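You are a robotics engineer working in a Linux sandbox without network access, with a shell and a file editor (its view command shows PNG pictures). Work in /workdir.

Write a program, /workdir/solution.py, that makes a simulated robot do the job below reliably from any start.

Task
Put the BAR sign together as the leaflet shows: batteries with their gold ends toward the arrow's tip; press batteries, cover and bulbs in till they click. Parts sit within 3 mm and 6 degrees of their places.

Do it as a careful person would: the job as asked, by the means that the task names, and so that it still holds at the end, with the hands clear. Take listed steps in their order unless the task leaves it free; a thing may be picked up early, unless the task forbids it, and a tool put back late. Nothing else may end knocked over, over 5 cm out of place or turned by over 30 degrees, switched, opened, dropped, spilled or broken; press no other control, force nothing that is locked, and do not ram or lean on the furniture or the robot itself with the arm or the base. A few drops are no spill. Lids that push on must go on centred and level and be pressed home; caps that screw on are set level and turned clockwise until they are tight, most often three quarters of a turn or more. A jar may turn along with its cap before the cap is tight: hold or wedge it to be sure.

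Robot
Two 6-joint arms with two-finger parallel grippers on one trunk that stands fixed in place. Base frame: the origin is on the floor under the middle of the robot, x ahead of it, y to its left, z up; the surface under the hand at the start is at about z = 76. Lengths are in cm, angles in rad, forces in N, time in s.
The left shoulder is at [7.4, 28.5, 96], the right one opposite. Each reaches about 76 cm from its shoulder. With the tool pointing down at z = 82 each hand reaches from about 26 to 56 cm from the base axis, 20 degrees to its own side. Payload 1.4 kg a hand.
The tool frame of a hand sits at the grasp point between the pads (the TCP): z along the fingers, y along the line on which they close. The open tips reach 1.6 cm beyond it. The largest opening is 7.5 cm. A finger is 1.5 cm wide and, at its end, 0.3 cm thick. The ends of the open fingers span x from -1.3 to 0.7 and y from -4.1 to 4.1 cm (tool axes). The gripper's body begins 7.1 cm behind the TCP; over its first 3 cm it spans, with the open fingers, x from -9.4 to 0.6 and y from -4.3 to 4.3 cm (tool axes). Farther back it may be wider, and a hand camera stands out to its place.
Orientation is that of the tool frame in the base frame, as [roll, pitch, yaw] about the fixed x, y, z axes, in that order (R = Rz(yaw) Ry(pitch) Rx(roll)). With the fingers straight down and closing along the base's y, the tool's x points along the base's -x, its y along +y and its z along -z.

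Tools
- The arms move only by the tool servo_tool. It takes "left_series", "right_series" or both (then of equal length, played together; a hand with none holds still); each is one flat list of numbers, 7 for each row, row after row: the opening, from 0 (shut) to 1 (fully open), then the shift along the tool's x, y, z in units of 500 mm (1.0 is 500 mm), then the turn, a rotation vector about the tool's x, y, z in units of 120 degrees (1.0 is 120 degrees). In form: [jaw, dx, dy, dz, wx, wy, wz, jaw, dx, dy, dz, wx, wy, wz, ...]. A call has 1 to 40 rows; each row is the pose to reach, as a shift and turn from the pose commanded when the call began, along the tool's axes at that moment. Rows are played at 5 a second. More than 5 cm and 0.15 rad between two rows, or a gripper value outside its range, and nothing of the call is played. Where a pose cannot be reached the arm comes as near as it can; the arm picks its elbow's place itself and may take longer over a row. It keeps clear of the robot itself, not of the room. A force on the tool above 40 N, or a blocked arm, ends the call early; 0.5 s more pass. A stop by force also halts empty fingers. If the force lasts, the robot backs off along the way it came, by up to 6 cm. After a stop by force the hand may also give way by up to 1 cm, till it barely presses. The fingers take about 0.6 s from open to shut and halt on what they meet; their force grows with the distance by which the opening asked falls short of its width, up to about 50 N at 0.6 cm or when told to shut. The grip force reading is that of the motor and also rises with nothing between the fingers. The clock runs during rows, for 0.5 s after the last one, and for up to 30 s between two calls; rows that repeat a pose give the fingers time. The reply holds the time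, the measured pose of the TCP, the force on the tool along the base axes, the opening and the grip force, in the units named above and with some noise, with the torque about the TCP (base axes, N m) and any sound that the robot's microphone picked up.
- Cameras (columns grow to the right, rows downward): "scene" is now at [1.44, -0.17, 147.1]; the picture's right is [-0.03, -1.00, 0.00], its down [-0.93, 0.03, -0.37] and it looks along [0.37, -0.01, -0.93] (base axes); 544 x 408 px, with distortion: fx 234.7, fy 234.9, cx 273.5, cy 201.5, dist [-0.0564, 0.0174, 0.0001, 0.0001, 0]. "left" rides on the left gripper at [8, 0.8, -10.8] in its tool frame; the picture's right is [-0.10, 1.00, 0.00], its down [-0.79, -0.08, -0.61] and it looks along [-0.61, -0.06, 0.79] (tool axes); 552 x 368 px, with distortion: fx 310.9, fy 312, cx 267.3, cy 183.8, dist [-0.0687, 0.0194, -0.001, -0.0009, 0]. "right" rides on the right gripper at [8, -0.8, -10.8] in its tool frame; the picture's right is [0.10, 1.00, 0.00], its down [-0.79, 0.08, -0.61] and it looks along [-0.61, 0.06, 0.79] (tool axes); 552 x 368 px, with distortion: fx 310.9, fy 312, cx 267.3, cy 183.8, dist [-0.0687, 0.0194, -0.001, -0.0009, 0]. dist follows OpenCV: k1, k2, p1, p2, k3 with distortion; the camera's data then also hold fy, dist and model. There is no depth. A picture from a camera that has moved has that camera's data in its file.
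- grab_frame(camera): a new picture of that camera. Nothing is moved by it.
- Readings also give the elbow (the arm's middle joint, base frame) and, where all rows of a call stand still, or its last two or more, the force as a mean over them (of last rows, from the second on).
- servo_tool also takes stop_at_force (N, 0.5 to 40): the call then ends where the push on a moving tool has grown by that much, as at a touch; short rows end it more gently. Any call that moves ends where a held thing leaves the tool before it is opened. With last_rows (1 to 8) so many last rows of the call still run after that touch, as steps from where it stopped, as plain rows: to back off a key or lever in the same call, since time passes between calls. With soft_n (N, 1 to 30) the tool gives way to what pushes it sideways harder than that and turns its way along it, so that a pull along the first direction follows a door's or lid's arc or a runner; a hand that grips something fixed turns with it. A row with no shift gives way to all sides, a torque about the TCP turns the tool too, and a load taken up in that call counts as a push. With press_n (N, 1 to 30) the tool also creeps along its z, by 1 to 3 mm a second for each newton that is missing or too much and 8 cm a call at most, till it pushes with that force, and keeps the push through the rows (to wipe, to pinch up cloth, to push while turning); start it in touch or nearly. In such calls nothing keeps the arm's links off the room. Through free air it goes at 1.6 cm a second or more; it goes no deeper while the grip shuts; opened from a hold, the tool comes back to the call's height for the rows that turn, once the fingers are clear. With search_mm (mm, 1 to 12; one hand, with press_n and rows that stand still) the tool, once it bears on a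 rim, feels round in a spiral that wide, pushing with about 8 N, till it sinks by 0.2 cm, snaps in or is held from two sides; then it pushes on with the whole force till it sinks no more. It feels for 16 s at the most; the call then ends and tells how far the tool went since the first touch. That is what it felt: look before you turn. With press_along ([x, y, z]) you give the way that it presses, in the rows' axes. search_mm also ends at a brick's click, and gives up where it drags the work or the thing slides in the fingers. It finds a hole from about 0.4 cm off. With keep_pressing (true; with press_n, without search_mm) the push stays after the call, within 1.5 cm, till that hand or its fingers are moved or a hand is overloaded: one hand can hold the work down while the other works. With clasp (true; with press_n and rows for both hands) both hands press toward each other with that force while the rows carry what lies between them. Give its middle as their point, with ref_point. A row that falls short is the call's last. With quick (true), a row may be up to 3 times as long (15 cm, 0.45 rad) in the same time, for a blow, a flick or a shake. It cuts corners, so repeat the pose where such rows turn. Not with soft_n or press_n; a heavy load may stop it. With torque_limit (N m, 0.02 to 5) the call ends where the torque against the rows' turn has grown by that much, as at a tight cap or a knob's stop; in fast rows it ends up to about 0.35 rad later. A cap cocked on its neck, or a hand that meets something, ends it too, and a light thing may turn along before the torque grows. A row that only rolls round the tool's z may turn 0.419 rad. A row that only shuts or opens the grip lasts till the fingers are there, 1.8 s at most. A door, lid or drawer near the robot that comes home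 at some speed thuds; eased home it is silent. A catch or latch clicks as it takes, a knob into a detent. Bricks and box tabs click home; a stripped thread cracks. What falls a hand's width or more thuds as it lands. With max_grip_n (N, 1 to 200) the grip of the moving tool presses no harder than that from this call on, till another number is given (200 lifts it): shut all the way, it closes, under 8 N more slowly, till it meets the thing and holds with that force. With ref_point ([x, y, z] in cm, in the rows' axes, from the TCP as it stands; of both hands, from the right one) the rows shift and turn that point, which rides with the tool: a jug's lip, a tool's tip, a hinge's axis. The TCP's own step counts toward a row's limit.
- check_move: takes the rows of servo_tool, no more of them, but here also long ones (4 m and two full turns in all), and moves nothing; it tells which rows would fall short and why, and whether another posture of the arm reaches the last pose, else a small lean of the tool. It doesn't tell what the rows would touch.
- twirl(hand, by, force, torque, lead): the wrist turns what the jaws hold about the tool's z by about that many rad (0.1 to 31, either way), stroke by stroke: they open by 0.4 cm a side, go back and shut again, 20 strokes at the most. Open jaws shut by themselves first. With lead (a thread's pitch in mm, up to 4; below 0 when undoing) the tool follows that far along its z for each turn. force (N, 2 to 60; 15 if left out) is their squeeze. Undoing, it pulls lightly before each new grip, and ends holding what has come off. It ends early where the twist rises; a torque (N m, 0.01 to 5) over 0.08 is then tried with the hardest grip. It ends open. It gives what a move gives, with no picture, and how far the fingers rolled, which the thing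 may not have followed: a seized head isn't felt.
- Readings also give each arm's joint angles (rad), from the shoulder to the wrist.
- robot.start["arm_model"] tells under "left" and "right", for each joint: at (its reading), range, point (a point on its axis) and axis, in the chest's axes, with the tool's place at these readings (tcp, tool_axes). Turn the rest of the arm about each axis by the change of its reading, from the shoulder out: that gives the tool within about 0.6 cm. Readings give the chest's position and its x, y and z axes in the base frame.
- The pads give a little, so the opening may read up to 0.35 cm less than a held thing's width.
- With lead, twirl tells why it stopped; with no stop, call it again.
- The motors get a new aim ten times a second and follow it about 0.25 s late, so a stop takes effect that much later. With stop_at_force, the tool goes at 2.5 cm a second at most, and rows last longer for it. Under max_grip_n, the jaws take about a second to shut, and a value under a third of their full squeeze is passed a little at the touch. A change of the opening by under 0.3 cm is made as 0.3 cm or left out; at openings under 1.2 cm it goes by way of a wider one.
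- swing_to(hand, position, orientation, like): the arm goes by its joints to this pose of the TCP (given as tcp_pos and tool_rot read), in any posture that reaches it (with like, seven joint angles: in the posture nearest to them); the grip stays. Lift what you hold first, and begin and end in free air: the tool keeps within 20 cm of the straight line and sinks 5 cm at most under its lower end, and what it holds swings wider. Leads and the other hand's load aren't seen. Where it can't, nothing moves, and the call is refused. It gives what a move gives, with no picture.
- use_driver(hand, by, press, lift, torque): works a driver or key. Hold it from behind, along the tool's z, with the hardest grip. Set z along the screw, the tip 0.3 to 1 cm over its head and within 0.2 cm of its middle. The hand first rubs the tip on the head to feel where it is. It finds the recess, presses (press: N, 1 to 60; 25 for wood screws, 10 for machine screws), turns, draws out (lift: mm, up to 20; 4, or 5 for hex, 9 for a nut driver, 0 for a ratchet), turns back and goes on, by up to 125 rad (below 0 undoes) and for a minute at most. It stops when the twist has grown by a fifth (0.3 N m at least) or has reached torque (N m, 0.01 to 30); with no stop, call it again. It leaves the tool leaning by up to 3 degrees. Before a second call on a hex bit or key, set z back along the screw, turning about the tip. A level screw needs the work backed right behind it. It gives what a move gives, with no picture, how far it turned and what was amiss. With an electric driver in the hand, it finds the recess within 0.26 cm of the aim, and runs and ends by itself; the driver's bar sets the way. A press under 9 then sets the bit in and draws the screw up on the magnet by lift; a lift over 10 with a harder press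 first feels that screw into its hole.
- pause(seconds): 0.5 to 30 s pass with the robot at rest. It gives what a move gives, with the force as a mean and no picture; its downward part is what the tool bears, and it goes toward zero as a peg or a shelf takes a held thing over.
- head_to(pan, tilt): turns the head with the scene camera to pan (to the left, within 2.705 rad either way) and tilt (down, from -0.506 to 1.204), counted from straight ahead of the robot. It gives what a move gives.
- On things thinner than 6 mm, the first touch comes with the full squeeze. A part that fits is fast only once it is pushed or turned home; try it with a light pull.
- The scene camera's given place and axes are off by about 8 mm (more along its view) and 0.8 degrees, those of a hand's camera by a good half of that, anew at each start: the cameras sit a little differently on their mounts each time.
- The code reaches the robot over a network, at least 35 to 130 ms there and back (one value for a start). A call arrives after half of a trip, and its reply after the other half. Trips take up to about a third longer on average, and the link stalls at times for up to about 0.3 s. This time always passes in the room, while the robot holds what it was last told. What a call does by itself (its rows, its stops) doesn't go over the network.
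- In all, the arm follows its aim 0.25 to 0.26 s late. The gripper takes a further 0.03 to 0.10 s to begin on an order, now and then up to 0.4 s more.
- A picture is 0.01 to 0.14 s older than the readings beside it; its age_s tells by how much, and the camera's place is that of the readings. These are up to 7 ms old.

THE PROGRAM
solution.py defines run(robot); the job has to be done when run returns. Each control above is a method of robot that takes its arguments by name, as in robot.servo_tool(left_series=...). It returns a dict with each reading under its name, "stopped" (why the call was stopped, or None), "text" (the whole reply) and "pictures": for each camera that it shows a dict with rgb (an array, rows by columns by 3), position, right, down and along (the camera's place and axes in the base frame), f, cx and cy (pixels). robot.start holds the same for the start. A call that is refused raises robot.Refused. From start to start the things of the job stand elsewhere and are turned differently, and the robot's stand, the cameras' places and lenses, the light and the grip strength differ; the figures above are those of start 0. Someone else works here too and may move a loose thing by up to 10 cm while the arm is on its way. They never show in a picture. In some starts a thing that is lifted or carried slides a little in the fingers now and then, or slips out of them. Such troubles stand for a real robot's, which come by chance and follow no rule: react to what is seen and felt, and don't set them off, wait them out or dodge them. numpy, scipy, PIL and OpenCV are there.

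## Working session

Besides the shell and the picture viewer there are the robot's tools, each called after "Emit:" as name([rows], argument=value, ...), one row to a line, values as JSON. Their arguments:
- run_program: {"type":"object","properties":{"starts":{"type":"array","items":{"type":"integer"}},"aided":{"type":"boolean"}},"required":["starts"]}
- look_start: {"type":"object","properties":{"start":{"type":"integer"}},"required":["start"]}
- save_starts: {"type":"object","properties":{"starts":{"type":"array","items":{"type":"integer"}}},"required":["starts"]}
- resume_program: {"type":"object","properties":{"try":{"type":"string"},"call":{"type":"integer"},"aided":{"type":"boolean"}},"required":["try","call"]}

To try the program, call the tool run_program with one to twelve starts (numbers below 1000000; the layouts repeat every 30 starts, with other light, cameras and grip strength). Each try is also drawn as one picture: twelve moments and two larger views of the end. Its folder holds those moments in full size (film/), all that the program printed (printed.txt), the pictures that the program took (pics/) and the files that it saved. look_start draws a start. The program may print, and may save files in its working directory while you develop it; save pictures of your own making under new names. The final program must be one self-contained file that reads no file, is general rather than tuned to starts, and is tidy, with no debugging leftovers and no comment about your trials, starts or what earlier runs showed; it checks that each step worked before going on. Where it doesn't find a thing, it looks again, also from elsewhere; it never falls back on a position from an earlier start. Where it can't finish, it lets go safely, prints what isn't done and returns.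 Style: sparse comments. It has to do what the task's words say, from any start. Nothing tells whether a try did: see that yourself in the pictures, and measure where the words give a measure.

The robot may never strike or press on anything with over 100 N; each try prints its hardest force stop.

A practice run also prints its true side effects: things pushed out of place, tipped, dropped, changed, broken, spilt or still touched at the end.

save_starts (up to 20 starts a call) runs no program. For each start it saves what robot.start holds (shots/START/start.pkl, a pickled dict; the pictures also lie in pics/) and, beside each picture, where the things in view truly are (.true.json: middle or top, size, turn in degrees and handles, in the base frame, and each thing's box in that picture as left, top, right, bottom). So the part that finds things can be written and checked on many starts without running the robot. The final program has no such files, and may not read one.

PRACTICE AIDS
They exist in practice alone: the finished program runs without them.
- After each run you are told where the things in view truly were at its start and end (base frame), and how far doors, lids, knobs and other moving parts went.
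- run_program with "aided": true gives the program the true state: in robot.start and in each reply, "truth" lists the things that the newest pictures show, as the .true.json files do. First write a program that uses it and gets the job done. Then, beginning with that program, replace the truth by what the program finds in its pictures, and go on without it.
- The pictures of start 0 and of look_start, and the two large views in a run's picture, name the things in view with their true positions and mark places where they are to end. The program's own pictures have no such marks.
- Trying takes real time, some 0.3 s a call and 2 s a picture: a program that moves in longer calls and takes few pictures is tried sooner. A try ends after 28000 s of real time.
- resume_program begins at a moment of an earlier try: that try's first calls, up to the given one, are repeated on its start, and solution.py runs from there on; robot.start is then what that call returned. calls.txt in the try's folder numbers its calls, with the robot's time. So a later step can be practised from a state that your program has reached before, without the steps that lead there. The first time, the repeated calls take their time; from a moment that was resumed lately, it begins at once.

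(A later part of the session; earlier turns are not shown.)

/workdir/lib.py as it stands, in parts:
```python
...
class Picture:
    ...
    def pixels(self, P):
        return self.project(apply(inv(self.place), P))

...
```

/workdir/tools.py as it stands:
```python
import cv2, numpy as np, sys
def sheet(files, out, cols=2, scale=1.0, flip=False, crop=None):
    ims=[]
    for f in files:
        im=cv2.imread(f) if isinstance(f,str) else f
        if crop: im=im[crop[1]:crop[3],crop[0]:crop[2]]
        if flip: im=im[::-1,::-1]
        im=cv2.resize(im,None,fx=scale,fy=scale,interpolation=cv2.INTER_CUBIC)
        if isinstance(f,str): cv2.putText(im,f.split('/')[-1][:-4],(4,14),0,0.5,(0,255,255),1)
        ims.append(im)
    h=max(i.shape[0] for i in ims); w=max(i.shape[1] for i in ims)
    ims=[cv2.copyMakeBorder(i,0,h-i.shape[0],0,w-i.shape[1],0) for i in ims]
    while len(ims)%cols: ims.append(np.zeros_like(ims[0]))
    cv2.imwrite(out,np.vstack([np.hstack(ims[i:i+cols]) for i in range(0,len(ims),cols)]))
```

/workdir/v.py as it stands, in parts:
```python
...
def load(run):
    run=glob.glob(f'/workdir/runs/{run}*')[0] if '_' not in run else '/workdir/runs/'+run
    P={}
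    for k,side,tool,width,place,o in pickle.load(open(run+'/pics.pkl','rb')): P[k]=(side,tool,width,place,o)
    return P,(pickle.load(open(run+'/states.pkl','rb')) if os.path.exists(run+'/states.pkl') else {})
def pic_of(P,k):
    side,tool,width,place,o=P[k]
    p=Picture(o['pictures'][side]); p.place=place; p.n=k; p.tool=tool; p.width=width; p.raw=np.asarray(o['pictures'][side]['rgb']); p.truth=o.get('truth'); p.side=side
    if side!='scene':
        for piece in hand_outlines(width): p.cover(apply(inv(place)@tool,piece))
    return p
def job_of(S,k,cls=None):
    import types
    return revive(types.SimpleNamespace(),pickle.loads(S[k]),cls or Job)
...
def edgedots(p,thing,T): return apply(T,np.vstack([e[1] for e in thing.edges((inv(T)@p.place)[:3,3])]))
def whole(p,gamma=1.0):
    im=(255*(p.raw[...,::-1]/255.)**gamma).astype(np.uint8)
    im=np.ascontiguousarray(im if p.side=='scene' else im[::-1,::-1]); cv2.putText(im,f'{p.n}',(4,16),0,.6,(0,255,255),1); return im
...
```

```bash
cd /workdir && cat src/f_room.py src/g_plan.py
```

```text
# ---------------------------------------------------------------- what is where

# Views for learning an arm's errors: the thing, a place in its frame, and the hand's azimuth, least tilt and roll.
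VIEWS = {
    'left': [('sign', (0, -6, 14), -10, 20, 0), ('sign', (-9, -4, 9), 0, 25, 0), ('sign', (9, -5, 10), -20, 25, 0),
             ('sign', (-13, -4, 8), 0, 20, 80), ('sign', (-4, -13, 10), 0, 10, -30), ('sign', (14, -13, 10), 10, 15, 0)],
    'right': [('sign', (15, -7, 14), 35, 22, 0), ('sign', (10, -11, 11), 50, 20, 0), ('sign', (17, -5, 8), 35, 28, 0),
              ('sign', (18, -14, 10), 40, 10, 30), ('board', (20, -10, 17), 0, 10, 0), ('board', (27, -4, 15), -5, 12, 0)],
}
TABLE_TOP, TRUNK = block((15, -120, TABLE - 10), (130, 120, TABLE)), block((-15, -11, 60), (16.5, 11, 125))
TILTS = [rot(rot(Z * way * np.pi / 4) @ X * angle * DEG) for way in range(8) for angle in (8, 16, 24, 32)]


class Room:
    """Both arms, and what is known of the things on the table."""

    def __init__(self, robot):
        self.robot = robot
        self.arms = [Arm(robot, 'left'), Arm(robot, 'right')]
        self.board, self.sign, self.eye = Board(), Sign(), None
        self.parts = [Battery(), Battery(), Cover(), Tile('B', 'cream'), Tile('A', 'yellow'), Tile('R', 'teal')]
        self.parts += [Bulb(colour) for colour, places in SOCKETS.items() for _ in places]

    @property
    def loose(self):
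        return [part for part in self.parts if not part.fitted]

    def solids(self, *skipped):
        things = [thing for thing in [self.board, self.sign] + self.parts if thing.pose is not None and thing not in skipped]
        astray = self.sign in things and not self.sign.sure
        return [box for thing in things for box in carried(thing.pose, thing.solid)] + (carried(self.board.pose, [self.board.sign_room]) if astray else [])

    def boxes(self, *skipped):
        """All that a hand has to keep clear of."""
        backdrop = [] if self.board.pose is None else carried(self.board.pose, self.board.backdrop)
        return [TABLE_TOP, TRUNK] + backdrop + self.solids(*skipped)

    def screens(self, *skipped):
        """All that can hide an edge from a camera."""
        fixed = [(self.board, [self.board.tray]), (self.sign, self.sign.fittings)]
        parts = [(B, half + 0.16) for B, half in self.solids(self.board, self.sign, *skipped)]
        return parts + [box for thing, boxes in fixed for box in carried(thing.pose, boxes)]

    def ground(self, *skipped):
        """A function that gives the height of the topmost surface under points."""
        def cell(P):
            return np.clip(np.round((P[..., :2] + (0, 100)) * 5), 0, 999).astype(np.int32)

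        heights = np.full((1000, 1000), TABLE, np.float32)
        for C in sorted((apply(B, corners(half)) for B, half in self.solids(*skipped)), key=lambda C: C[:, 2].max()):
            cv2.fillConvexPoly(heights, cv2.convexHull(cell(C)), C[:, 2].max())
        return lambda P: heights[tuple(np.moveaxis(cell(P), -1, 0)[::-1])]

    def park(self, arm):
        home = pose((20, 48 * arm.outward, TABLE + 23), DOWN)
        if norm(arm.tool[:3, 3] - home[:3, 3]) > 4:
            arm.travel(home, self.boxes())

    def use(self, arm):
        for other in self.arms:
            if other is not arm:
                self.park(other)

    def scene(self):
        """A picture from the head, with the arms out of the way."""
        self.use(None)
        pic = Picture(self.robot.grab_frame(camera='scene')['pictures']['scene'])
        if self.eye is not None:
            pic.place = self.eye
        return pic

    def find_board(self):
        """The board, level and at its known height, fixes the head camera's place."""
        top = TABLE + BOARD_HEIGHT
        places = grid(np.arange(40, 80, 1.5), np.arange(-35, 35, 1.5), np.arange(-110, -69, 4) * DEG)
        poses = np.array([level((x, y, top), yaw) for x, y, yaw in places])
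        for pan, tilt in ((0, 0.95), (0, 1.1), (0.3, 0.9), (-0.3, 0.9)):
            self.robot.head_to(pan=pan, tilt=tilt)
            pic = self.scene()
            fit = best_fit((Fit(pic, guess, self.board.edges, [0.014] * 3 + [1.2] * 3, [5, 4, 3, 2], pivot=pic.place)
                            for _, guess in search(pic, self.board, poses, (0, 0, 0.03, 1, 1, 0), 2)), 0.45, 60)
            if fit:
                self.board.pose = flat(fit.pose, top)
                self.eye = pic.place = self.board.pose @ inv(fit.pose) @ pic.place
                return pic
        raise Trouble('the board is not in sight')

    def find_sign(self, pic):
        sign = self.sign
        places = grid(np.arange(-36, 20, 1.5), np.arange(-15, 13, 1.5), np.arange(-40, 41, 5) * DEG)
        poses = np.array([self.board.pose @ level((x, y, 0), yaw) for x, y, yaw in places])
        screens = sign.fittings + [box for part in self.parts if part.fitted for box in carried(part.seat, part.solid)]
        fit = best_fit((Fit(pic, guess, sign.edges, (0.002, 0.002, 0.05, 1, 1, 0.05), [3, 2, 2, 1.5], carried(guess, screens))
                        for _, guess in search(pic, sign, poses, (0, 0, 0.05, 1, 1, 0), 2)), 0.45, 90)
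        if not fit:
            raise Trouble('the sign is not in sight')
        self.move_sign(fit.pose)

    def move_sign(self, seen):
        self.sign.pose, self.sign.sure = flat(seen, TABLE + BOARD_HEIGHT), True
        for part in self.parts:
            if part.fitted:
                part.pose = self.sign.pose @ part.seat

    def fit_target(self, target, arm, pic, rough=False):
        """Fits the sign or the board in a hand's picture. With rough, the arm may be far from where it is thought to be."""
        starts = [None]
        if rough:
            turns = np.arange(-14, 15, 1.75) * DEG
            steps = grid(turns, turns, (-0.07, 0, 0.07), [0], [0], (-2, 0, 2))
            poses = pic.place @ np.array([motion(d) for d in steps]) @ inv(pic.place) @ target.pose
            starts = [T for _, T in search(pic, target, poses, [0.03] * 3 + [0.6] * 3, 5, 1.2)]
        spread = [0.05] * 3 + [2] * 3 if rough else [0.02] * 3 + [0.7] * 3
        fits = (Fit(pic, target.pose, target.edges, spread, reaches, self.screens(), pivot=arm.tool, start=start)
                for start in starts for reaches in ([7, 5, 3, 2], [13, 9, 5, 3, 2], [24, 18, 14, 10, 7, 4, 2, 2]))
        return best_fit(fits, 0.72 if rough else 0.66, 50 if rough else 28, 0.85)

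    def calibrate(self, arm):
        """Learns an arm's errors from several views of the sign and the board."""
        self.use(arm)
        arm.forget()
        for name, place, azimuth, tilt, roll in VIEWS[arm.side]:
            target = getattr(self, name)
            turns = [hand_turn(azimuth * DEG, (tilt + more) * DEG, roll * DEG) for more in range(0, 31, 5)]
            goal = arm.first_reached([pose(apply(target.pose, place), turn) for turn in turns])
            if goal is not None:
                arm.travel(goal, self.boxes())
                pic = arm.picture()
                fit = (arm.sightings and self.fit_target(target, arm, pic)) or self.fit_target(target, arm, pic, rough=True)
                if fit:
                    arm.learn(target.pose @ inv(fit.pose) @ arm.tool, fit.info)
        return len(arm.sightings) >= 3

    def settled(self, part, places):
        """The poses in which a part can lie at these places: level, and tipped over a step where there is one."""
        ground, hull = self.ground(*self.loose), part.hull
        poses = np.array([pose(p) for p in places]).reshape(-1, 1, 4, 4) @ np.array(part.rests)
        poses = poses.reshape(-1, 4, 4)
        poses = poses[part.tips | (poses[:, 2, 2] < 0.9) | (poses[:, 2, 3] < TABLE + BOARD_HEIGHT + part.half[2] + 0.1)]
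        found = [poses, self.board.pose @ part.homes]
        for some in np.array_split(poses, len(poses) // 500 + 1) if part.tips else []:
            tipped = some[np.ptp(ground(some[:, None, :3, 3] + hull @ some[:, :3, :3].transpose(0, 2, 1)), axis=1) > 0.5]
            turns = np.array(TILTS) @ tipped[:, None, :3, :3]
            P = hull @ turns.swapaxes(2, 3)
            heights = (ground(P + tipped[:, None, None, :3, 3]) - P[..., 2]).max(2)
            rows, lowest = np.arange(len(tipped)), heights.argmin(1)
            tipped[:, :3, :3], tipped[:, 2, 3] = turns[rows, lowest], heights[rows, lowest]
            found.append(tipped)
        return np.concatenate(found)

    def hunt(self, part, pic, near=None, within=3.0):
        """Poses at which the picture seems to show such a part, with their likeness, best first."""
        if near is None:
            P = apply(self.board.pose, grid(np.arange(-54, 54, 0.8), np.arange(-34, 23, 0.8), [0]))
            if part.colour == 'black':
                P = P[norm(apply(inv(self.sign.pose), P) - HOLDER * X) > 3]
        else:
            P = near[:3, 3] + grid(*[np.arange(-within, within + 0.1, 0.5)] * 2, [0])
        P[:, 2] = self.ground(*self.loose)(P)
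        column = P[:, None] + np.linspace(0.6, 2 * part.half[2], 5)[:, None] * Z
        shown = sample(pic.colour(part.colour) * pic.free, pic.pixels(column)).max(1) > 0.3
        poses = self.settled(part, P[shown & (apply(inv(pic.place), P)[:, 2] > 4)])
        if near is not None:
            poses = np.concatenate([poses[norm(poses[:, :2, 3] - near[:2, 3]) < 1.5 * within], [near]])
        others = self.solids(part, self.board, self.sign)
        spread = np.multiply(part.spread, (0.6, 0.6, 0.8, 0.9, 0.9, 0.4) if part.tips else (0, 0, 1, 1, 1, 0))
        found = search(pic, part, poses[clearance(poses[:, :3, 3], others) > 0.3], spread, 8)
        return [item for item in found if clearance(item[1][:3, 3], others) > 0.3]

    def fit_part(self, part, pic, near, within=3.0):
        """Fits a loose part that lies about at the given pose."""
        screens, ground = self.screens(part), self.ground(*self.loose)
        fits = [Fit(pic, guess, part.edges, part.spread, [7, 5, 3, 2, 2], screens) for _, guess in self.hunt(part, pic, near, within)]
        resting = []
        for fit in fits:
            hull = apply(fit.pose, part.hull)
            if (hull[:, 2] - ground(hull)).min() < 0.8 and fit.pose[2, 3] > ground(fit.pose[:3, 3]) - 1.5:
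                fit.score += 40 * likeness(pic, part, fit.pose[None])[0]
                resting.append(fit)
        return best_fit(resting, 0.62, 14)


# ---------------------------------------------------------------- choosing grips

NEVER = 1e3


class Planner(Room):
    """Chooses arms, holds and stopping places. Costs are sums of small risks; NEVER marks what cannot be done."""
    shunned = ()

    def costs(self, arm, tools, openings, boxes, spare):
        """The cost of standing at each tool pose, from the arm's stretch and the hand's nearness to the boxes."""
        shape, tools = tools.shape[:-2], tools.reshape(-1, 4, 4)
        openings, cost = np.broadcast_to(openings, shape).ravel(), np.full(len(tools), NEVER)
        live = np.flatnonzero(norm((tools[:, :3, 3] - 20 * tools[:, :3, 2] - arm.base)[:, :2]) < 57)
        if len(live):
            margin = arm.inverse(shifted(tools[live], 3 * Z))[1]
            live, margin = live[margin > spare], margin[margin > spare]
            cost[live] = 20 * np.maximum(0.55 - margin, 0) ** 2
        for opening in np.unique(openings[live]):
            mine, balls = live[openings[live] == opening], hand_points(opening)
            P = balls[:, :3] @ tools[mine, :3, :3].transpose(0, 2, 1) + tools[mine, None, :3, 3]
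            radius = np.broadcast_to(balls[:, 3] + 0.5 * (balls[:, 3] > 0), P.shape[:2])
            owner = np.broadcast_to(np.arange(len(mine))[:, None], P.shape[:2])
            P, radius, owner = P.reshape(-1, 3), radius.ravel(), owner.ravel()
            order = np.argsort(P[:, 2] - radius)
            P, radius, owner = P[order], radius[order], owner[order]
            bottom = P[:, 2] - radius
            for B, half in boxes:
                low = np.searchsorted(bottom, B[2, 3] + np.abs(B[2, :3]) @ half + 1)
                gaps, near = np.full(len(mine), 9.0), clearance(P[:low], [(B, half)], 4.2) - radius[:low]
                np.minimum.at(gaps, owner[:low][near < 1], near[near < 1])
                cost[mine] += np.where(gaps > 0.04, 5 * np.exp(-np.maximum(gaps, 0) / 0.2), NEVER)
        for failed in self.shunned:
            cost += 5 * np.exp(-np.square((tools - failed)[:, :3] * (4, 4, 4, 0.7)).sum((1, 2)))
        return cost.reshape(shape)

    def least(self, arm, places, turns, extra, holds, room, boxes, spare=0.03):
        """For each place and hold, the least cost over the turns of the part, and the tool pose that gives it."""
        tools = places[:, None, None] @ np.array(turns)[None, None] @ np.array([hold[0] for hold in holds])[None, :, None]
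        openings = np.minimum(np.round(np.array([[hold[1] + room] for hold in holds]) * 4) / 4, FULL)
        cost = self.costs(arm, tools, openings, boxes, spare) + extra
        best = cost.argmin(2)
        i, j = np.indices(best.shape)
        return cost[i, j, best], tools[i, j, best]

    def grasps(self, arm, part, holds, boxes):
        """Cost and tool pose of picking the part up where it lies, for each hold."""
        cost, tools = self.least(arm, part.pose[None], part.twins, part.awkwardness(part.twins), holds, part.room, boxes)
        return cost[0], tools[0]

    def seatings(self, arm, part, seat, holds):
        """Cost and tool pose of putting the part in its seat, for each hold."""
        cost, tools = self.least(arm, (self.sign.pose @ seat)[None], part.twins, part.awkwardness(part.twins), holds, 0.6,
                                 self.boxes(part), 0.03 if len(arm.load) else 0.14)
        return cost[0] + (np.arccos(-tools[0, :, 2, 2]) / (28 * DEG)) ** 4, tools[0]

    def stops(self, part, aside=False):
        """Free, level places where the part can be set down, in all its turns: between the arms, or aside."""
        columns = np.arange(18, 43, 4) if aside else np.arange(-16, 13, 4)
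        places = apply(self.board.pose, grid(columns, (-31, -26, -21, -10, -5), [0]))
        ground, ring = self.ground(part), grid(*[np.linspace(-1, 1, 9) * (norm(part.half[:2]) + 1.2)] * 2, [0])
        under = ground(places[:, None] + ring)
        places[:, 2] = under.max(1) + part.half[2]
        places = places[(np.ptp(under, axis=1) < 0.05) & (under.max(1) < TABLE + BOARD_HEIGHT + 0.1) & (places[:, 0] > 32)]
        return np.array([level(p, yaw) for p in places for yaw in np.arange(part.stances) * np.pi / 8]).reshape(-1, 4, 4)

    def onward(self, part, seat, stops):
        """What it costs to pick the part up at each stop and seat it."""
        total, holds, boxes = np.full(len(stops), NEVER), part.holds, self.boxes(part)
        turns = [twin for twin in part.twins if twin[2, 2] > 0.9999]
        for arm in self.arms:
            cost = self.seatings(arm, part, seat, holds)[0] + [hold[2] for hold in holds]
            best = [i for i in np.argsort(cost)[:4] if cost[i] < NEVER]
            if best:
                picking = self.least(arm, stops, turns, 0, [holds[i] for i in best], part.room, boxes)[0]
                total = np.minimum(total, (picking + cost[best]).min(1))
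        return np.minimum(total, 25 + 0.2 * norm(stops[:, :2, 3] - (38, 0)))

    def set_downs(self, arm, part, stops, hold):
        """Cost and tool pose of setting the part down at each stop; it may be let go leaning."""
        leans = [pose(R=rot(hold[0][:3, 1] * lean)) for lean in part.leans]
        leans = [shifted(T, Z * (-part.half[2] - apply(T, part.hull)[:, 2].min())) for T in leans]
        turns = [twin @ lean for lean in leans for twin in part.twins if twin[2, 2] > 0.9999]
        extra = np.repeat(np.square(part.leans) * 30, len(turns) // len(leans))
        cost, tools = self.least(arm, stops, turns, extra, [hold], part.room, self.boxes(part))
        return cost[:, 0], tools[:, 0]

    def pickups(self, part, *ignored):
        """Ways to pick the part up, as (cost, arm, hold, tool pose), cheapest first."""
        holds, boxes, ways = part.holds + part.skewed, self.boxes(part, *ignored), []
        for arm in self.arms:
            ways += [(cost + hold[2], arm, hold, tool) for hold, cost, tool in zip(holds, *self.grasps(arm, part, holds, boxes)) if cost < NEVER]
        return sorted(ways, key=lambda way: way[0])

    def plan(self, part, seat):
        """The best way to pick the part up, followed by whether it is then seated or only handed on."""
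        pickups, stops, ways, sides = self.pickups(part), self.stops(part), [], {}
        for arm in self.arms:
            mine = [way for way in pickups if way[1] is arm][:600]
            if mine:
                seating = self.seatings(arm, part, seat, [way[2] for way in mine])[0]
                ways += [(way[0] + cost, *way[1:], True) for way, cost in zip(mine, seating)]
        if pickups and len(stops) and min(way[0] for way in ways) > part.relay:
            onward = self.onward(part, seat, stops)
            for way in pickups:
                sides.setdefault((way[1], *np.round(way[2][0][:3, 1] / 1.5)), []).append(way)
            ways += [(cost + part.relay + (self.set_downs(arm, part, stops, hold)[0] + onward).min(), arm, hold, tool, False)
                     for side in sides.values() for cost, arm, hold, tool in side[:2]]
        best = min(ways, key=lambda way: way[0], default=None)
        return best if best and best[0] < NEVER else None

    def blockers(self, part):
        """The fewest loose parts that keep the hand from a good grip on this one."""
        others = [other for other in self.loose if other is not part and other.pose is not None]
        choices = []
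        for cost, arm, hold, tool in self.pickups(part, *others)[:150]:
            opening = min(hold[1] + part.room, FULL)
            near = [other for other in others if arm.gaps(tool[None], carried(other.pose, other.solid), opening)[0] < 0.8]
            choices.append((cost + 3 * len(near), near))
        return min(choices, key=lambda choice: choice[0], default=(0, []))[1]

    @staticmethod
    def stretch(arm, part, T):
        """How far out the wrist has to go to pinch a slab at this pose."""
        return min(norm((apply(T, s * (17 + part.half[k]) * np.eye(3)[k]) - arm.base)[:2]) + part.half[1 - k] for k in (0, 1) for s in (-1, 1))

    def nudge(self, arm, part):
        """A sideways push that turns a slab toward the arm: the shut hand's pose before it, and its shift."""
        centre, toward, options = part.pose[:3, 3], heading(part.pose[:3, 3] - arm.base), []
        for side, end, veer in itertools.product(range(4), (-1, 0, 1), (-0.45, 0, 0.45)):
            face = part.pose @ level((0, 0, 0), side * np.pi / 2)
            spot = apply(face, (-part.half[side % 2], end * (part.half[1 - side % 2] - 1.0), -0.15 * part.half[2]))
            inward = unit(face[:3, 0] * (1, 1, 0))
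            push, lever = 1.8 * rot(Z * veer) @ inward, np.cross(Z, spot - centre) / 2.7
            slide = np.linalg.solve(np.eye(3) + np.outer(lever, lever), push)
            after = pose(centre + slide, rot(Z * (lever @ slide) / 2.7) @ part.pose[:3, :3])
            gain = self.stretch(arm, part, part.pose) - self.stretch(arm, part, after)
            if gain > 0.3:
                for way, tilt, roll in grid(toward + np.arange(-2, 3) * 0.26, (0.35, 0.55, 0.75, 0.9), (-np.pi / 2, 0, np.pi / 2)):
                    turn = hand_turn(way, tilt, roll)
                    options.append((pose(spot - inward - turn @ (0.2, 0, 1.3), turn), push + 0.55 * inward, tilt ** 2 - 3 * gain))
        if not options:
            return None, None
        starts, shifts, cost = (np.array(column) for column in zip(*options))
        ends = np.array([shifted(T, shift) for T, shift in zip(starts, shifts)])
        cost += self.costs(arm, starts, 0, self.boxes(), 0.05) + self.costs(arm, ends, 0, self.boxes(part), 0.05)
        return (starts[cost.argmin()], shifts[cost.argmin()]) if cost.min() < NEVER / 2 else (None, None)
```

```bash
cd /workdir && cat src/h_job.py; cat v.py ed.py log.sh
```

```text
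# ---------------------------------------------------------------- the job

class Job(Planner):
    """While a part is held, grip is its pose in the tool's frame."""
    arm = part = grip = anchor = width = place = None

    def prepare(self):
        for arm in self.arms:
            arm.measure_mount()
        pic = self.find_board()
        self.find_sign(pic)
        self.survey(pic)
        for arm in self.arms:
            if not self.calibrate(arm):
                raise Trouble(f'the {arm.side} hand does not see the sign')

    # -------- finding parts

    def sightings(self, part, pic):
        homes = self.board.pose @ part.homes
        homes = homes[clearance(homes[:, :3, 3], self.solids(part, self.board, self.sign)) > 0.3]
        for _, T in search(pic, part, homes, (0, 0, 0, 0.3, 0.3, 0), 8):
            yield homes[norm(homes[:, :3, 3] - T[:3, 3]).argmin()]
        yield from (T for _, T in self.hunt(part, pic))

    def survey(self, pic):
        for part in self.parts[::-1]:
            if part.pose is None:
                part.pose = next(self.sightings(part, pic), None)

    def view(self, place, back):
        """A picture of a place from the nearer hand."""
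        for arm in sorted(self.arms, key=lambda arm: norm(arm.base - place)):
            turns = [hand_turn(heading(place - arm.base), tilt * DEG) for tilt in range(10, 56, 5)]
            goal = arm.first_reached([pose(place, turn) @ pose(-back * Z) for turn in turns])
            if goal is not None:
                self.use(arm)
                arm.travel(goal, self.boxes())
                return arm.picture()
        return None

    def spot(self, part, pic, within):
        fit = pic and self.fit_part(part, pic, part.pose, within)
        part.sure = bool(fit)
        if fit:
            part.pose = part.tidy(fit.pose)
        return part.sure

    def inspect(self, part):
        return any(self.spot(part, self.view(part.pose[:3, 3], back), within) for back, within in ((10, 3.5), (16, 6)))

    def locate(self, part):
        """Makes sure of a part's pose; looks for it all over the table if it is not where it was."""
        if part.sure or part.pose is not None and self.inspect(part):
            return
        part.pose = None
        for part.pose in list(self.sightings(part, self.scene()))[:4]:
            if self.inspect(part):
                return
        part.pose = None
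        raise Trouble(f'the {part.name} is not in sight')

    def review(self):
        """Looks over the table for things that are no longer where they were."""
        pic = self.scene()
        for part in self.loose:
            part.sure = False
            if part.pose is not None and climb(pic, part, part.pose, (0, 0, 0.05, 0.5, 0.5, 0))[0] < 0.55:
                part.pose = None
        self.find_sign(pic)
        self.survey(pic)

    # -------- taking and holding

    def approach(self, part, arm, tool, opening):
        """Hovers over a tool pose and moves it along with the part, as that is seen from there."""
        self.use(arm)
        for _ in range(4):
            arm.travel(shifted(tool, 3.5 * Z), self.boxes(), opening)
            before = part.pose
            if not self.spot(part, arm.picture(), 1.5):
                raise Trouble(f'the {part.name} is not where it was')
            now = min((part.pose @ twin for twin in part.twins), key=lambda T: norm(between(before, T)))
            aimed, tool = tool, (now @ inv(before) if part.skewed else pose(now[:3, 3] - before[:3, 3])) @ tool
            if norm(between(aimed, tool) * (6, 6, 6, 1, 1, 1)) < 1:
                break
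        return tool

    def descend(self, arm, tool):
        self.shunned += (tool,)
        arm.straight(shifted(tool, 2.8 * Z), shifted(tool, 0.5 * Z), tool)
        if arm.tool[2, 3] > tool[2, 3] + 0.15:
            arm.straight(shifted(tool, min(arm.tool[2, 3] - tool[2, 3], 0.4) * -Z))
        if arm.tool[2, 3] > tool[2, 3] + 0.45:
            raise Trouble('a finger met something')

    def take(self, part, arm, hold, tool):
        self.approach(part, arm, tool, min(hold[1] + part.room, FULL))
        (cost,), (tool,) = self.grasps(arm, part, [hold], self.boxes(part))
        if cost >= NEVER:
            raise Trouble(f'the {part.name} needs another grip')
        self.descend(arm, tool)
        seen = inv(arm.tool) @ part.pose
        arm.grip(0)
        if not 0.7 * hold[1] < arm.width < hold[1] + 0.8:
            raise Trouble(f'the {part.name} was missed')
        self.arm, self.part, self.width, part.sure = arm, part, arm.width, False
        self.grip = self.anchor = part.pinched(seen)
        arm.load = apply(self.grip, part.hull)
        arm.straight(shifted(arm.tool, 3.5 * Z))
        self.fit_held(arm.picture(), pose(self.grip[:3, 3], seen[:3, :3]))
        self.anchor, self.shunned = self.grip, self.shunned[:-1]

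    def holding(self):
        return self.part is not None and self.arm.width > 0.6 * self.width

    def fit_held(self, pic, *others):
        """Measures how the part sits in the fingers. The anchor, its last trusted grip, stands in for what the picture can't tell."""
        arm, part, tool = self.arm, self.part, self.arm.tool
        if not self.holding():
            raise Trouble(f'the {part.name} slipped out')
        screens = self.screens(part) + carried(self.sign.pose, self.sign.frames)

        def fits(grips, play):
            for grip, reaches in itertools.product(grips, ([4, 3, 2, 2], [10, 7, 4, 3, 2, 2])):
                fit = Fit(pic, tool @ grip, part.edges, play, reaches, screens, tool @ pose(grip[:3, 3]))
                fit.slip = norm(between(tool @ self.anchor, fit.pose) * (2, 2, 2, 1, 1, 1))
                fit.score -= 8 * fit.slip
                yield fit

        fit = best_fit(fits([self.anchor, *others], part.play * (1 if others else 0.5)), 0.66, 14, 0.8)
        if not fit or fit.slip > 0.4:
            steps = grid([0], np.arange(-3, 4) * 0.15, [0], np.arange(-3, 4) * 0.4, [0], np.arange(-3, 4) * 0.4)
            middle = pose(self.grip[:3, 3])
            poses = tool @ middle @ np.array([motion(d) for d in steps]) @ inv(middle) @ self.grip
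            grips = [inv(tool) @ T for _, T in search(pic, part, poses, [0.06] * 3 + [0.2] * 3, 4, 0.5)]
            fit = best_fit(fits([self.anchor, *others, *grips], part.play * 1.3), 0.55, 14)
            if not fit:
                raise Trouble(f'the {part.name} is not seen in the hand')
            self.anchor = inv(tool) @ fit.pose if fit.slip > 0.4 else self.anchor
        self.grip, self.width, part.pose = inv(tool) @ fit.pose, arm.width, fit.pose
        arm.load = apply(self.grip, part.hull)
        return fit

    def carry(self, place):
        self.part.pose = None
        self.arm.travel(place @ inv(self.grip), self.boxes())

    def glide(self, place, *heights):
        self.arm.straight(*(shifted(place, height * Z) @ inv(self.grip) for height in heights))

    def drop_grip(self):
        self.part.pose, self.arm.load = self.arm.tool @ self.grip, np.zeros((0, 3))
        self.arm = self.part = self.grip = None

    def release(self):
        arm = self.arm
        arm.push(-Z)
        arm.grip(self.width + self.part.room / 2)
        self.drop_grip()
        arm.straight(shifted(arm.tool, 4 * Z))
        arm.grip(FULL)
        return arm.picture()

    def set_down(self, seat=None):
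        """Puts the held part where it can best be taken to its seat from, or else aside."""
        arm, part = self.arm, self.part
        stops = self.stops(part, aside=seat is None)
        cost, tools = self.set_downs(arm, part, stops, (inv(self.grip), self.width))
        if not len(stops) or cost.min() >= NEVER:
            raise Trouble(f'there is no place for the {part.name}')
        place = tools[(cost if seat is None else cost + self.onward(part, seat, stops)).argmin()] @ self.grip
        self.carry(shifted(place, 2 * Z))
        self.fit_held(arm.picture())
        self.glide(place, 1.2, 0.3, -0.35)
        self.spot(part, self.release(), 2.0)

    # -------- making room

    def turn(self, part):
        """Nudges a slab that lies too far out to be gripped as it is turned."""
        arm = min(self.arms, key=lambda arm: norm(arm.base - part.pose[:3, 3]))
        tool, shift = self.nudge(arm, part) if part.skewed else (None, None)
        if tool is None:
            return False
        tool = self.approach(part, arm, tool, 0)
        self.descend(arm, tool)
        part.sure = False
        arm.straight(shifted(tool, shift), step=0.25)
        arm.straight(shifted(tool, 0.6 * shift), shifted(tool, 0.6 * shift + 4 * Z))
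        self.shunned = self.shunned[:-1]
        return True

    def free(self, part, *freeing):
        """Makes a part easier to grip by setting aside what is in the way, or by turning it."""
        blockers = [other for other in self.blockers(part) if other not in freeing]
        if not blockers and self.turn(part):
            return
        near = [other for other in self.loose if other.pose is not None and other not in (part, *freeing)]
        for other in blockers or sorted(near, key=lambda other: norm(other.pose[:3, 3] - part.pose[:3, 3]))[:1]:
            self.locate(other)
            ways = self.pickups(other)
            if not ways:
                return self.free(other, part, *freeing)
            self.take(other, *ways[0][1:])
            return self.set_down()
        raise Trouble(f'the {part.name} cannot be gripped')

    # -------- seating

    def observe(self, seat, tracking=True):
        """Looks at the held part and the sign in one picture; returns the part's offset from the seat."""
        pic = self.arm.picture()
        self.fit_held(pic)
        fit = self.fit_target(self.sign, self.arm, pic)
        if not fit and not tracking:
            fit = self.fit_target(self.sign, self.arm, pic, rough=True)
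            self.sign.sure = bool(fit)
            if not fit:
                raise Trouble('the sign is not where it was')
        if fit:
            self.move_sign(fit.pose)
            self.place = fit.pose @ seat
        return self.part.pose[:3, 3] - self.place[:3, 3]

    def press(self, seat):
        """Presses the held part harder and harder until it clicks."""
        arm = self.arm
        for force in range(9, 40, 6):
            if 'snap' in arm.heard or arm.astray or arm.force[2] > 32:
                break
            arm.push(-force * Z)
        return 'snap' in arm.heard or self.observe(seat)[2] < 0.1

    def insert(self, seat):
        """Lowers the held part into its seat. The camera judges distance least well, so further tries vary that."""
        arm, part = self.arm, self.part
        self.carry(shifted(self.sign.pose @ seat, (part.entry + 3) * Z))
        self.observe(seat, tracking=False)
        arm.heard = ''
        for attempt, vary in enumerate(part.blur * np.array([0, 0, -1, 1, 0, -1.7, 1.7, 0])):
            aside = pose(vary * unit((part.pose - arm.tool @ arm.mount)[:3, 3] * (1, 1, 0)))
            self.glide(aside @ self.place, part.entry + 1.4, part.entry + 0.6)
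            self.observe(seat)
            self.glide(aside @ self.place, part.entry + 0.35, part.entry + 0.05, part.entry - 0.3)
            arm.push(-4 * Z, arm.aim)
            inside = self.observe(seat)[2] < part.entry - 0.28 + 0.03 * attempt
            if 'snap' in arm.heard or inside and (not part.clicks or self.press(seat)):
                return self.release()
            arm.straight(shifted(arm.tool, Z * (part.entry + 1.4 + (self.place - part.pose)[2, 3])))
        self.shunned += (self.place @ inv(self.grip),)
        raise Trouble(f'the {part.name} does not go in')

    def seated(self, part, seat, arm, pic):
        """Whether the picture shows the part in its seat; None if it can't tell."""
        sign = self.fit_target(self.sign, arm, pic)
        place = (sign.pose if sign else self.sign.pose) @ seat
        screens = self.screens(part) + carried(self.sign.pose, self.sign.frames)
        fit = best_fit((Fit(pic, place, part.edges, part.spread, reaches, screens) for reaches in ([4, 3, 2, 2], [12, 8, 5, 3, 2])), 0.6, 20, 0.85)
        if not fit:
            return None
        off = between(place, fit.pose)
        return norm(off[3:]) < 0.3 and norm(off[:3]) < 5 * DEG

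    def advance(self, name, seat):
        """Brings a part one step nearer to its seat; tells whether it is there."""
        place = (self.sign.pose @ seat)[:3, 3]
        choices = sorted((part for part in self.loose if part.name == name), key=lambda part: NEVER if part.pose is None else norm(part.pose[:3, 3] - place))
        for part in choices[:2]:
            self.locate(part)
            for other in self.loose:
                if not (other.sure or other.pose is None or len(other.homes)) and norm(other.pose[:2, 3] - part.pose[:2, 3]) < 18:
                    self.inspect(other)
            way = self.plan(part, seat)
            if way:
                break
        else:
            self.free(choices[0])
            return False
        _, arm, hold, tool, direct = way
        self.take(part, arm, hold, tool)
        (cost,), (tool,) = self.seatings(arm, part, seat, [(inv(self.grip), self.width)])
        if cost > (NEVER / 2 if direct else part.relay):
            self.set_down(seat)
            return False
        seat = inv(self.sign.pose) @ tool @ self.grip
        pic = self.insert(seat)
        part.pose = self.sign.pose @ seat
        if part.clicks or self.seated(part, seat, arm, pic):
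            part.seat, self.shunned = seat, ()
        return part.fitted

    def recover(self, name, seat):
        """Gets the hands up and empty after a step that failed."""
        for arm in self.arms:
            arm.regain()
            if arm is self.arm and not self.holding():
                self.drop_grip()
            if arm is not self.arm and arm.opening == 0:
                arm.grip(arm.width + 1 if arm.width > 0.5 else 0)
            if arm.gaps(arm.tool[None], self.boxes(self.part), arm.width)[0] < 2:
                arm.straight(shifted(arm.tool, 3 * Z))
        if self.part:
            self.set_down(seat if self.part.name == name else None)
        self.review()

    def install(self, name, seat):
        upset = False
        for _ in range(18):
            try:
                if upset:
                    self.recover(name, seat)
                upset = False
                if self.advance(name, seat):
                    return
            except Trouble as trouble:
                print(f'Trying again: {trouble}.')
                upset = True
        raise Trouble(f'the {name} is not in its place')


# usage: python3 v.py run call[:what[:half]] ...   (draws the state's model edges over the picture, as known at the NEXT picture)
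import sys
exec(open('/workdir/lib.py').read()); exec(open('/workdir/dev.py').read())
from tools import sheet
def load(run):
    run=glob.glob(f'/workdir/runs/{run}*')[0] if '_' not in run else '/workdir/runs/'+run
    P={}
    for k,side,tool,width,place,o in pickle.load(open(run+'/pics.pkl','rb')): P[k]=(side,tool,width,place,o)
    return P,(pickle.load(open(run+'/states.pkl','rb')) if os.path.exists(run+'/states.pkl') else {})
def pic_of(P,k):
    side,tool,width,place,o=P[k]
    p=Picture(o['pictures'][side]); p.place=place; p.n=k; p.tool=tool; p.width=width; p.raw=np.asarray(o['pictures'][side]['rgb']); p.truth=o.get('truth'); p.side=side
    if side!='scene':
        for piece in hand_outlines(width): p.cover(apply(inv(place)@tool,piece))
    return p
def job_of(S,k,cls=None):
    import types
    return revive(types.SimpleNamespace(),pickle.loads(S[k]),cls or Job)
def zoom(p,c,half=70,size=500,dots=(),gamma=1.0,label=''):
    c=p.pixels(np.array(c,float)) if len(c)==3 else np.array(c,float)
    k=size/(2*half)*(1 if p.side=='scene' else -1)
    M=np.array([[k,0,size/2-k*c[0]],[0,k,size/2-k*c[1]]])
    im=cv2.warpAffine((255*(p.raw[...,::-1]/255.)**gamma).astype(np.uint8),M,(size,size),flags=cv2.INTER_CUBIC)
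    for D,col in dots:
        D=np.array(D,float)
        if not len(D): continue
        for u in (p.pixels(D) if D.shape[1]==3 else D)@M[:,:2].T+M[:,2]:
            if np.abs(u).max()<5000: cv2.circle(im,tuple(int(a) for a in np.round(u*4)),5,col,-1,cv2.LINE_AA,2)
    cv2.putText(im,f'{p.n} {label}',(4,16),0,.6,(0,255,255),1)
    return im
def edgedots(p,thing,T): return apply(T,np.vstack([e[1] for e in thing.edges((inv(T)@p.place)[:3,3])]))
def whole(p,gamma=1.0):
    im=(255*(p.raw[...,::-1]/255.)**gamma).astype(np.uint8)
    im=np.ascontiguousarray(im if p.side=='scene' else im[::-1,::-1]); cv2.putText(im,f'{p.n}',(4,16),0,.6,(0,255,255),1); return im
if __name__=='__main__':
    P,S=load(sys.argv[1]); ims=[whole(pic_of(P,int(k)),.8) for k in sys.argv[2:]]
    ims=[cv2.resize(i,(552,368)) for i in ims]
    while len(ims)%3 and len(ims)>3: ims.append(ims[0]*0)
    cv2.imwrite('v/a.png',np.vstack([np.hstack(ims[i:i+3]) for i in range(0,len(ims),3)]))
def sub(f,a,b):
    f=f if '/' in f or f.endswith('.py') else __import__('glob').glob(f'/workdir/src/{f}_*.py')[0]
    s=open(f).read(); assert s.count(a)==1,(f,a,s.count(a)); open(f,'w').write(s.replace(a,b))
def cut(f,a,b,new):
    f=f if '/' in f or f.endswith('.py') else __import__('glob').glob(f'/workdir/src/{f}_*.py')[0]
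    s=open(f).read(); assert s.count(a)==1,(f,a,s.count(a)); i=s.index(a); j=s.index(b,i+1) if b else len(s); open(f,'w').write(s[:i]+new+s[j:])
#!/bin/sh
# compact log: log.sh run from-pattern [n]
sed -n "/$2/,\$p" runs/$1/out.txt | sed -e 's/np.float64//g' -e 's/\[ */[/g' -e 's/  */ /g' -e 's/ \]/]/g' | cut -c1-${4:-170} | head -${3:-60}
```

View /workdir/v/a.png

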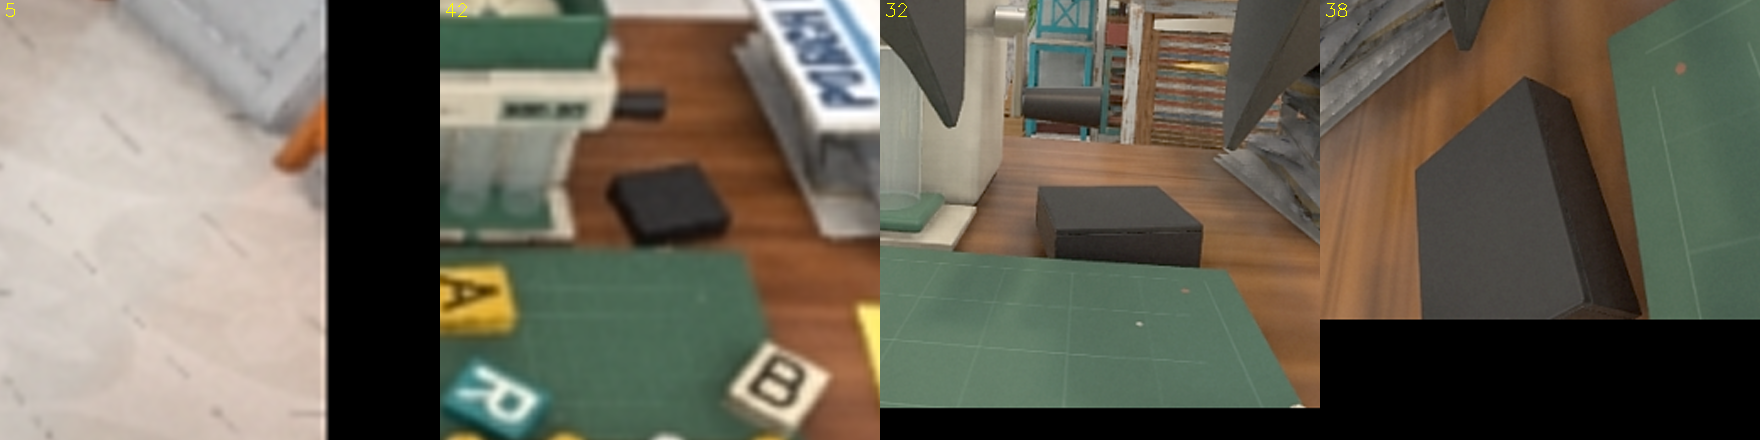

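```bash
cd /workdir && ls runs | tail -8; ./log.sh 022_start8 'ADVANCE' 45 150; echo; ./log.sh 022_start5 'ADVANCE' 45 150
```

```text
021_start11
021_start4
021_start8
022_start1
022_start18
022_start5
022_start7
022_start8
30 ADVANCE cover [-13.27 0.] t 63 real 83
32 spot cover 70/0.85 [75.95 -44.36 78.02] y85 t18 T[76.4, -44.4, 78.0] y85 t18
34 spot tile R 123/0.97 [64.66 -49.82 78.01] y28 t19 T[65.2, -49.8, 78.0] y27 t19
34 plan cover 22.6 right tilt 52 span 6.7 direct False
36 spot cover 73/0.89 [76.51 -44.46 77.89] y-100 t16 T[76.4, -44.4, 78.0] y85 t18
Trying again: the cover needs another grip.
36 REVIEW
38 board [59.67 -10.82 77.2] y-90 t0 sign [59.84 10.03 77.2] y-90 t0
 battery [38.45 21.68 76.7] y119 t4 T[39.7, 21.7, 76.7] y122 t0
 battery [42.41 12.19 76.73] y-154 t3 T[43.4, 12.4, 77.3] y-154 t24
 cover [76.51 -44.46 77.89] y-100 t16 T[76.4, -44.4, 78.0] y85 t18
 tile B [70.5 -25.75 78.04] y63 t2 T[71.5, -25.9, 78.2] y61 t0
 tile A [61.22 -30.39 78.] y-86 t6 T[62.3, -30.5, 78.2] y-82 t0
 tile R [64.66 -49.82 78.01] y28 t19 T[65.2, -49.8, 78.0] y27 t19
 white bulb [48.31 -44.91 80.77] y-90 t0 T[48.9, -44.5, 79.9] y-90 t0
 white bulb [54.07 -38.87 80.77] y-90 t0 T[54.7, -38.5, 79.9] y-90 t0
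 white bulb [48.27 -38.91 80.77] y-90 t0 T[48.9, -38.5, 79.9] y-90 t0
 yellow bulb [53.98 -26.87 80.77] y-90 t0 T[54.7, -26.5, 79.9] y-90 t0
 yellow bulb [54.11 -44.86 80.77] y-90 t0 T[54.7, -44.5, 79.9] y-90 t0
 yellow bulb [54.03 -32.87 80.77] y-90 t0 T[54.7, -32.5, 79.9] y-90 t0
 yellow bulb [48.23 -32.91 80.77] y-90 t0 T[48.9, -32.5, 79.9] y-90 t0
 yellow bulb [48.18 -26.91 80.77] y-90 t0 T[48.9, -26.5, 79.9] y-90 t0
38 ADVANCE cover [-13.27 0.] t 79 real 106
40 spot cover 59/0.72 [75.78 -44.66 78.37] y74 t18 T[76.4, -44.4, 78.0] y85 t18
42 spot tile R 124/0.98 [64.58 -49.88 78.] y28 t19 T[65.2, -49.8, 78.0] y27 t19
42 plan cover 22.2 right tilt 53 span 6.7 direct False
44 spot cover 66/0.80 [75.46 -43.79 77.63] y-88 t28 T[76.4, -44.4, 78.0] y85 t18
Trying again: a pose is out of reach.
44 REVIEW
46 board [59.67 -10.82 77.2] y-90 t0 sign [59.82 10.03 77.2] y-90 t0
 battery [38.45 21.68 76.7] y119 t4 T[39.7, 21.7, 76.7] y122 t0
 battery [42.41 12.19 76.73] y-154 t3 T[43.4, 12.4, 77.3] y-154 t24
 cover [75.46 -43.79 77.63] y-88 t28 T[76.4, -44.4, 78.0] y85 t18
 tile B [70.5 -25.75 78.04] y63 t2 T[71.5, -25.9, 78.2] y61 t0
 tile A [61.22 -30.39 78.] y-86 t6 T[62.3, -30.5, 78.2] y-82 t0
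 tile R [64.58 -49.88 78.] y28 t19 T[65.2, -49.8, 78.0] y27 t19
 white bulb [48.31 -44.91 80.77] y-90 t0 T[48.9, -44.5, 79.9] y-90 t0
 white bulb [54.07 -38.87 80.77] y-90 t0 T[54.7, -38.5, 79.9] y-90 t0
 white bulb [48.27 -38.91 80.77] y-90 t0 T[48.9, -38.5, 79.9] y-90 t0
 yellow bulb [53.98 -26.87 80.77] y-90 t0 T[54.7, -26.5, 79.9] y-90 t0
 yellow bulb [54.11 -44.86 80.77] y-90 t0 T[54.7, -44.5, 79.9] y-90 t0
 yellow bulb [54.03 -32.87 80.77] y-90 t0 T[54.7, -32.5, 79.9] y-90 t0
 yellow bulb [48.23 -32.91 80.77] y-90 t0 T[48.9, -32.5, 79.9] y-90 t0
 yellow bulb [48.18 -26.91 80.77] y-90 t0 T[48.9, -26.5, 79.9] y-90 t0
46 ADVANCE cover [-13.27 0.] t 99 real 133

31 ADVANCE cover [-13.27 0.] t 66 real 91
33 spot cover 76/0.99 [70.64 -51.3 78.07] y175 t21 T[70.1, -49.5, 78.1] y-4 t21
35 spot tile B 138/0.99 [71.55 -34.67 78.2] y-177 t0 T[71.3, -33.0, 78.2] y-177 t0
37 spot tile R 107/0.95 [62.12 -46.91 78.] y-91 t3 T[61.7, -45.0, 78.2] y-90 t0
37 plan cover 17.8 right tilt 53 span 6.0 direct False
39 spot cover 49/0.63 [71.17 -50.83 78.42] y81 t20 T[70.1, -49.5, 78.1] y-4 t21
Trying again: a pose is out of reach.
40 REVIEW
42 board [60.7 -12.43 77.2] y-90 t0 sign [60.96 8.37 77.2] y-90 t0
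 battery [43.42 15.81 76.9] y72 t19 T[43.3, 17.5, 76.7] y85 t0
 battery [48.7 10.36 77.88] y-93 t5 T[48.7, 12.0, 77.9] y-90 t0
 cover [71.17 -50.83 78.42] y81 t20 T[70.1, -49.5, 78.1] y-4 t21
 tile B [71.55 -34.67 78.2] y-177 t0 T[71.3, -33.0, 78.2] y-177 t0
 tile A [62.18 -29.39 78.06] y156 t7 T[62.3, -27.9, 78.2] y156 t0
 tile R [62.12 -46.91 78.] y-91 t3 T[61.7, -45.0, 78.2] y-90 t0
 white bulb [49.27 -46.49 80.77] y-90 t0 T[48.9, -44.5, 79.9] y-90 t0
 white bulb [55.04 -40.46 80.77] y-90 t0 T[54.7, -38.5, 79.9] y-90 t0
 white bulb [49.24 -40.49 80.77] y-90 t0 T[48.9, -38.5, 79.9] y-90 t0
 yellow bulb [54.98 -28.46 80.77] y-90 t0 T[54.7, -26.5, 79.9] y-90 t0
 yellow bulb [55.07 -46.46 80.77] y-90 t0 T[54.7, -44.5, 79.9] y-90 t0
 yellow bulb [55.01 -34.46 80.77] y-90 t0 T[54.7, -32.5, 79.9] y-90 t0
 yellow bulb [49.21 -34.49 80.77] y-90 t0 T[48.9, -32.5, 79.9] y-90 t0
 yellow bulb [49.18 -28.49 80.77] y-90 t0 T[48.9, -26.5, 79.9] y-90 t0
42 ADVANCE cover [-13.27 0.] t 86 real 121
44 spot cover 79/0.99 [70.6 -51.2 78.18] y-4 t21 T[70.1, -49.5, 78.1] y-4 t21
46 spot tile B 139/1.00 [71.43 -34.58 78.42] y-177 t1 T[71.3, -33.0, 78.2] y-177 t0
48 spot tile R 108/0.96 [62.09 -46.97 78.05] y-91 t3 T[61.7, -45.0, 78.2] y-90 t0
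48 plan cover 17.4 right tilt 53 span 6.0 direct False
50 spot cover 63/0.81 [70.89 -50.9 78.35] y-101 t19 T[70.1, -49.5, 78.1] y-4 t21
Trying again: a pose is out of reach.
50 REVIEW
52 board [60.7 -12.43 77.2] y-90 t0 sign [60.95 8.38 77.2] y-90 t0
 battery [43.42 15.81 76.9] y72 t19 T[43.3, 17.5, 76.7] y85 t0
 battery [48.7 10.36 77.88] y-93 t5 T[48.7, 12.0, 77.9] y-90 t0
 cover [70.89 -50.9 78.35] y-101 t19 T[70.1, -49.5, 78.1] y-4 t21
 tile B [71.43 -34.58 78.42] y-177 t1 T[71.3, -33.0, 78.2] y-177 t0
 tile A [62.18 -29.39 78.06] y156 t7 T[62.3, -27.9, 78.2] y156 t0
 tile R [62.09 -46.97 78.05] y-91 t3 T[61.7, -45.0, 78.2] y-90 t0
 white bulb [49.27 -46.49 80.77] y-90 t0 T[48.9, -44.5, 79.9] y-90 t0
 white bulb [55.04 -40.46 80.77] y-90 t0 T[54.7, -38.5, 79.9] y-90 t0
 white bulb [49.24 -40.49 80.77] y-90 t0 T[48.9, -38.5, 79.9] y-90 t0
 yellow bulb [54.98 -28.46 80.77] y-90 t0 T[54.7, -26.5, 79.9] y-90 t0
 yellow bulb [55.07 -46.46 80.77] y-90 t0 T[54.7, -44.5, 79.9] y-90 t0
 yellow bulb [55.01 -34.46 80.77] y-90 t0 T[54.7, -32.5, 79.9] y-90 t0
 yellow bulb [49.21 -34.49 80.77] y-90 t0 T[48.9, -32.5, 79.9] y-90 t0
```

```bash
cd /workdir && cat t17.py | head -30; python3 - <<'E'
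import json,glob,numpy as np
for s in range(20):
    f=sorted(glob.glob(f'/workdir/shots/{s}/**/*scene*.true.json',recursive=True))[0]
    T=json.load(open(f))
    T=T if isinstance(T,list) else T.get('things',T)
    out=[]
    for t in T:
        if 'centre' in t and ('cover' in t['name'] or 'tile' in t['name'] or t['name']=='battery'):
            c=np.array(t['centre']); r=min(np.hypot(c[0]-6,c[1]-30),np.hypot(c[0]-6,c[1]+30))
            out.append(f"{t['name'].split()[-1 if 'cover' in t['name'] else 0][:5]} r{r:.0f}"+(f" t{t['tilt']}" if t['tilt']>3 else ''))
    print(s,' | '.join(out))
E
```

```text
from p1 import *
for n in map(int,sys.argv[1:]):
    room=layout(n); s=f'{n:2d}'; a=room.arms[1]
    for k,p in enumerate(room.parts[2:6]):
        holds=p.holds+p.skewed; s+=' | '+p.name[-1]
        for ign in (room.parts[:2+k],room.parts[:6],room.parts):
            c,T=room.grasps(a,p,holds,room.boxes(p,*ign)); c+=[h[2] for h in holds]; i=c.argmin(); tw=(heading(holds[i][0][:3,1])/DEG+45)%90-45
            s+=f' {c[i]:.0f}t{tl(T[i])}w{tw:.0f}' if c[i]<NEVER else ' NONE'
            if c[i]<8: break
    print(s,flush=True)
0 cream r50 | yello r50 | teal r57 | batte r31 | batte r33 t19 | cover r61
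1 cream r59 | yello r68 | teal r58 | batte r40 t113 | batte r40 | cover r71 t16
2 cream r51 | yello r57 | teal r53 | batte r40 | batte r31 t16 | cover r65
3 cream r58 | yello r65 | teal r65 | batte r38 | batte r34 | cover r65 t18
4 cream r52 | yello r52 | teal r53 | batte r41 | batte r35 | cover r66 t16
5 cream r65 | yello r56 | teal r58 | batte r46 | batte r39 | cover r67 t21
6 cream r51 | yello r56 | teal r50 | batte r34 | batte r32 | cover r66 t16
7 cream r65 | yello r61 | teal r55 | batte r41 t84 | batte r39 | cover r66
8 cream r66 | yello r56 | teal r62 t19 | batte r41 t24 | batte r35 | cover r72 t18
9 cream r58 | yello r65 | teal r58 | batte r41 | batte r35 | cover r65
10 cream r55 | yello r61 | teal r56 | batte r38 t157 | batte r37 | cover r64
11 cream r55 | yello r66 | teal r58 t17 | batte r36 t118 | batte r35 | cover r64
12 cream r57 | yello r67 | teal r59 | batte r41 | batte r35 | cover r68
13 cream r54 | yello r61 | teal r43 t29 | batte r40 | batte r32 | cover r60
14 cream r55 | yello r55 | teal r54 t22 | batte r42 t70 | batte r40 | cover r66
15 cream r58 | yello r66 | teal r57 | batte r42 | batte r35 | cover r66
16 cream r57 | yello r61 | teal r56 | batte r33 | batte r35 t67 | cover r69 t14
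17 cream r51 | yello r59 | teal r52 | batte r34 | batte r30 t137 | cover r59
18 cream r57 | yello r65 | teal r56 | batte r37 t81 | batte r32 t47 | cover r70 t15
19 cream r56 | yello r66 | teal r56 | batte r39 | batte r36 | cover r69
```

```bash
cd /workdir && cat > t20.py <<'E'
from v import *
rows=[]
for run,calls in (('022_start8',(32,36,40,44)),('022_start5',(33,39,44,50))):
    P,S=load(run); ims=[]
    for k in calls:
        p=pic_of(P,k); nxt=min(c for c in S if c>k); j=job_of(S,nxt); c=j.parts[2]
        im=whole(p,.7); D=p.pixels(edgedots(p,c,c.pose)); D=np.array([551,367])-D
        for u in D: cv2.circle(im,tuple(int(a) for a in np.round(u)),1,(0,0,255),-1)
        ims.append(cv2.resize(im,(480,320)))
    rows.append(np.hstack(ims))
cv2.imwrite('v/a.png',np.vstack(rows))
E
python3 t20.py && echo ok
```

```text
ok
```

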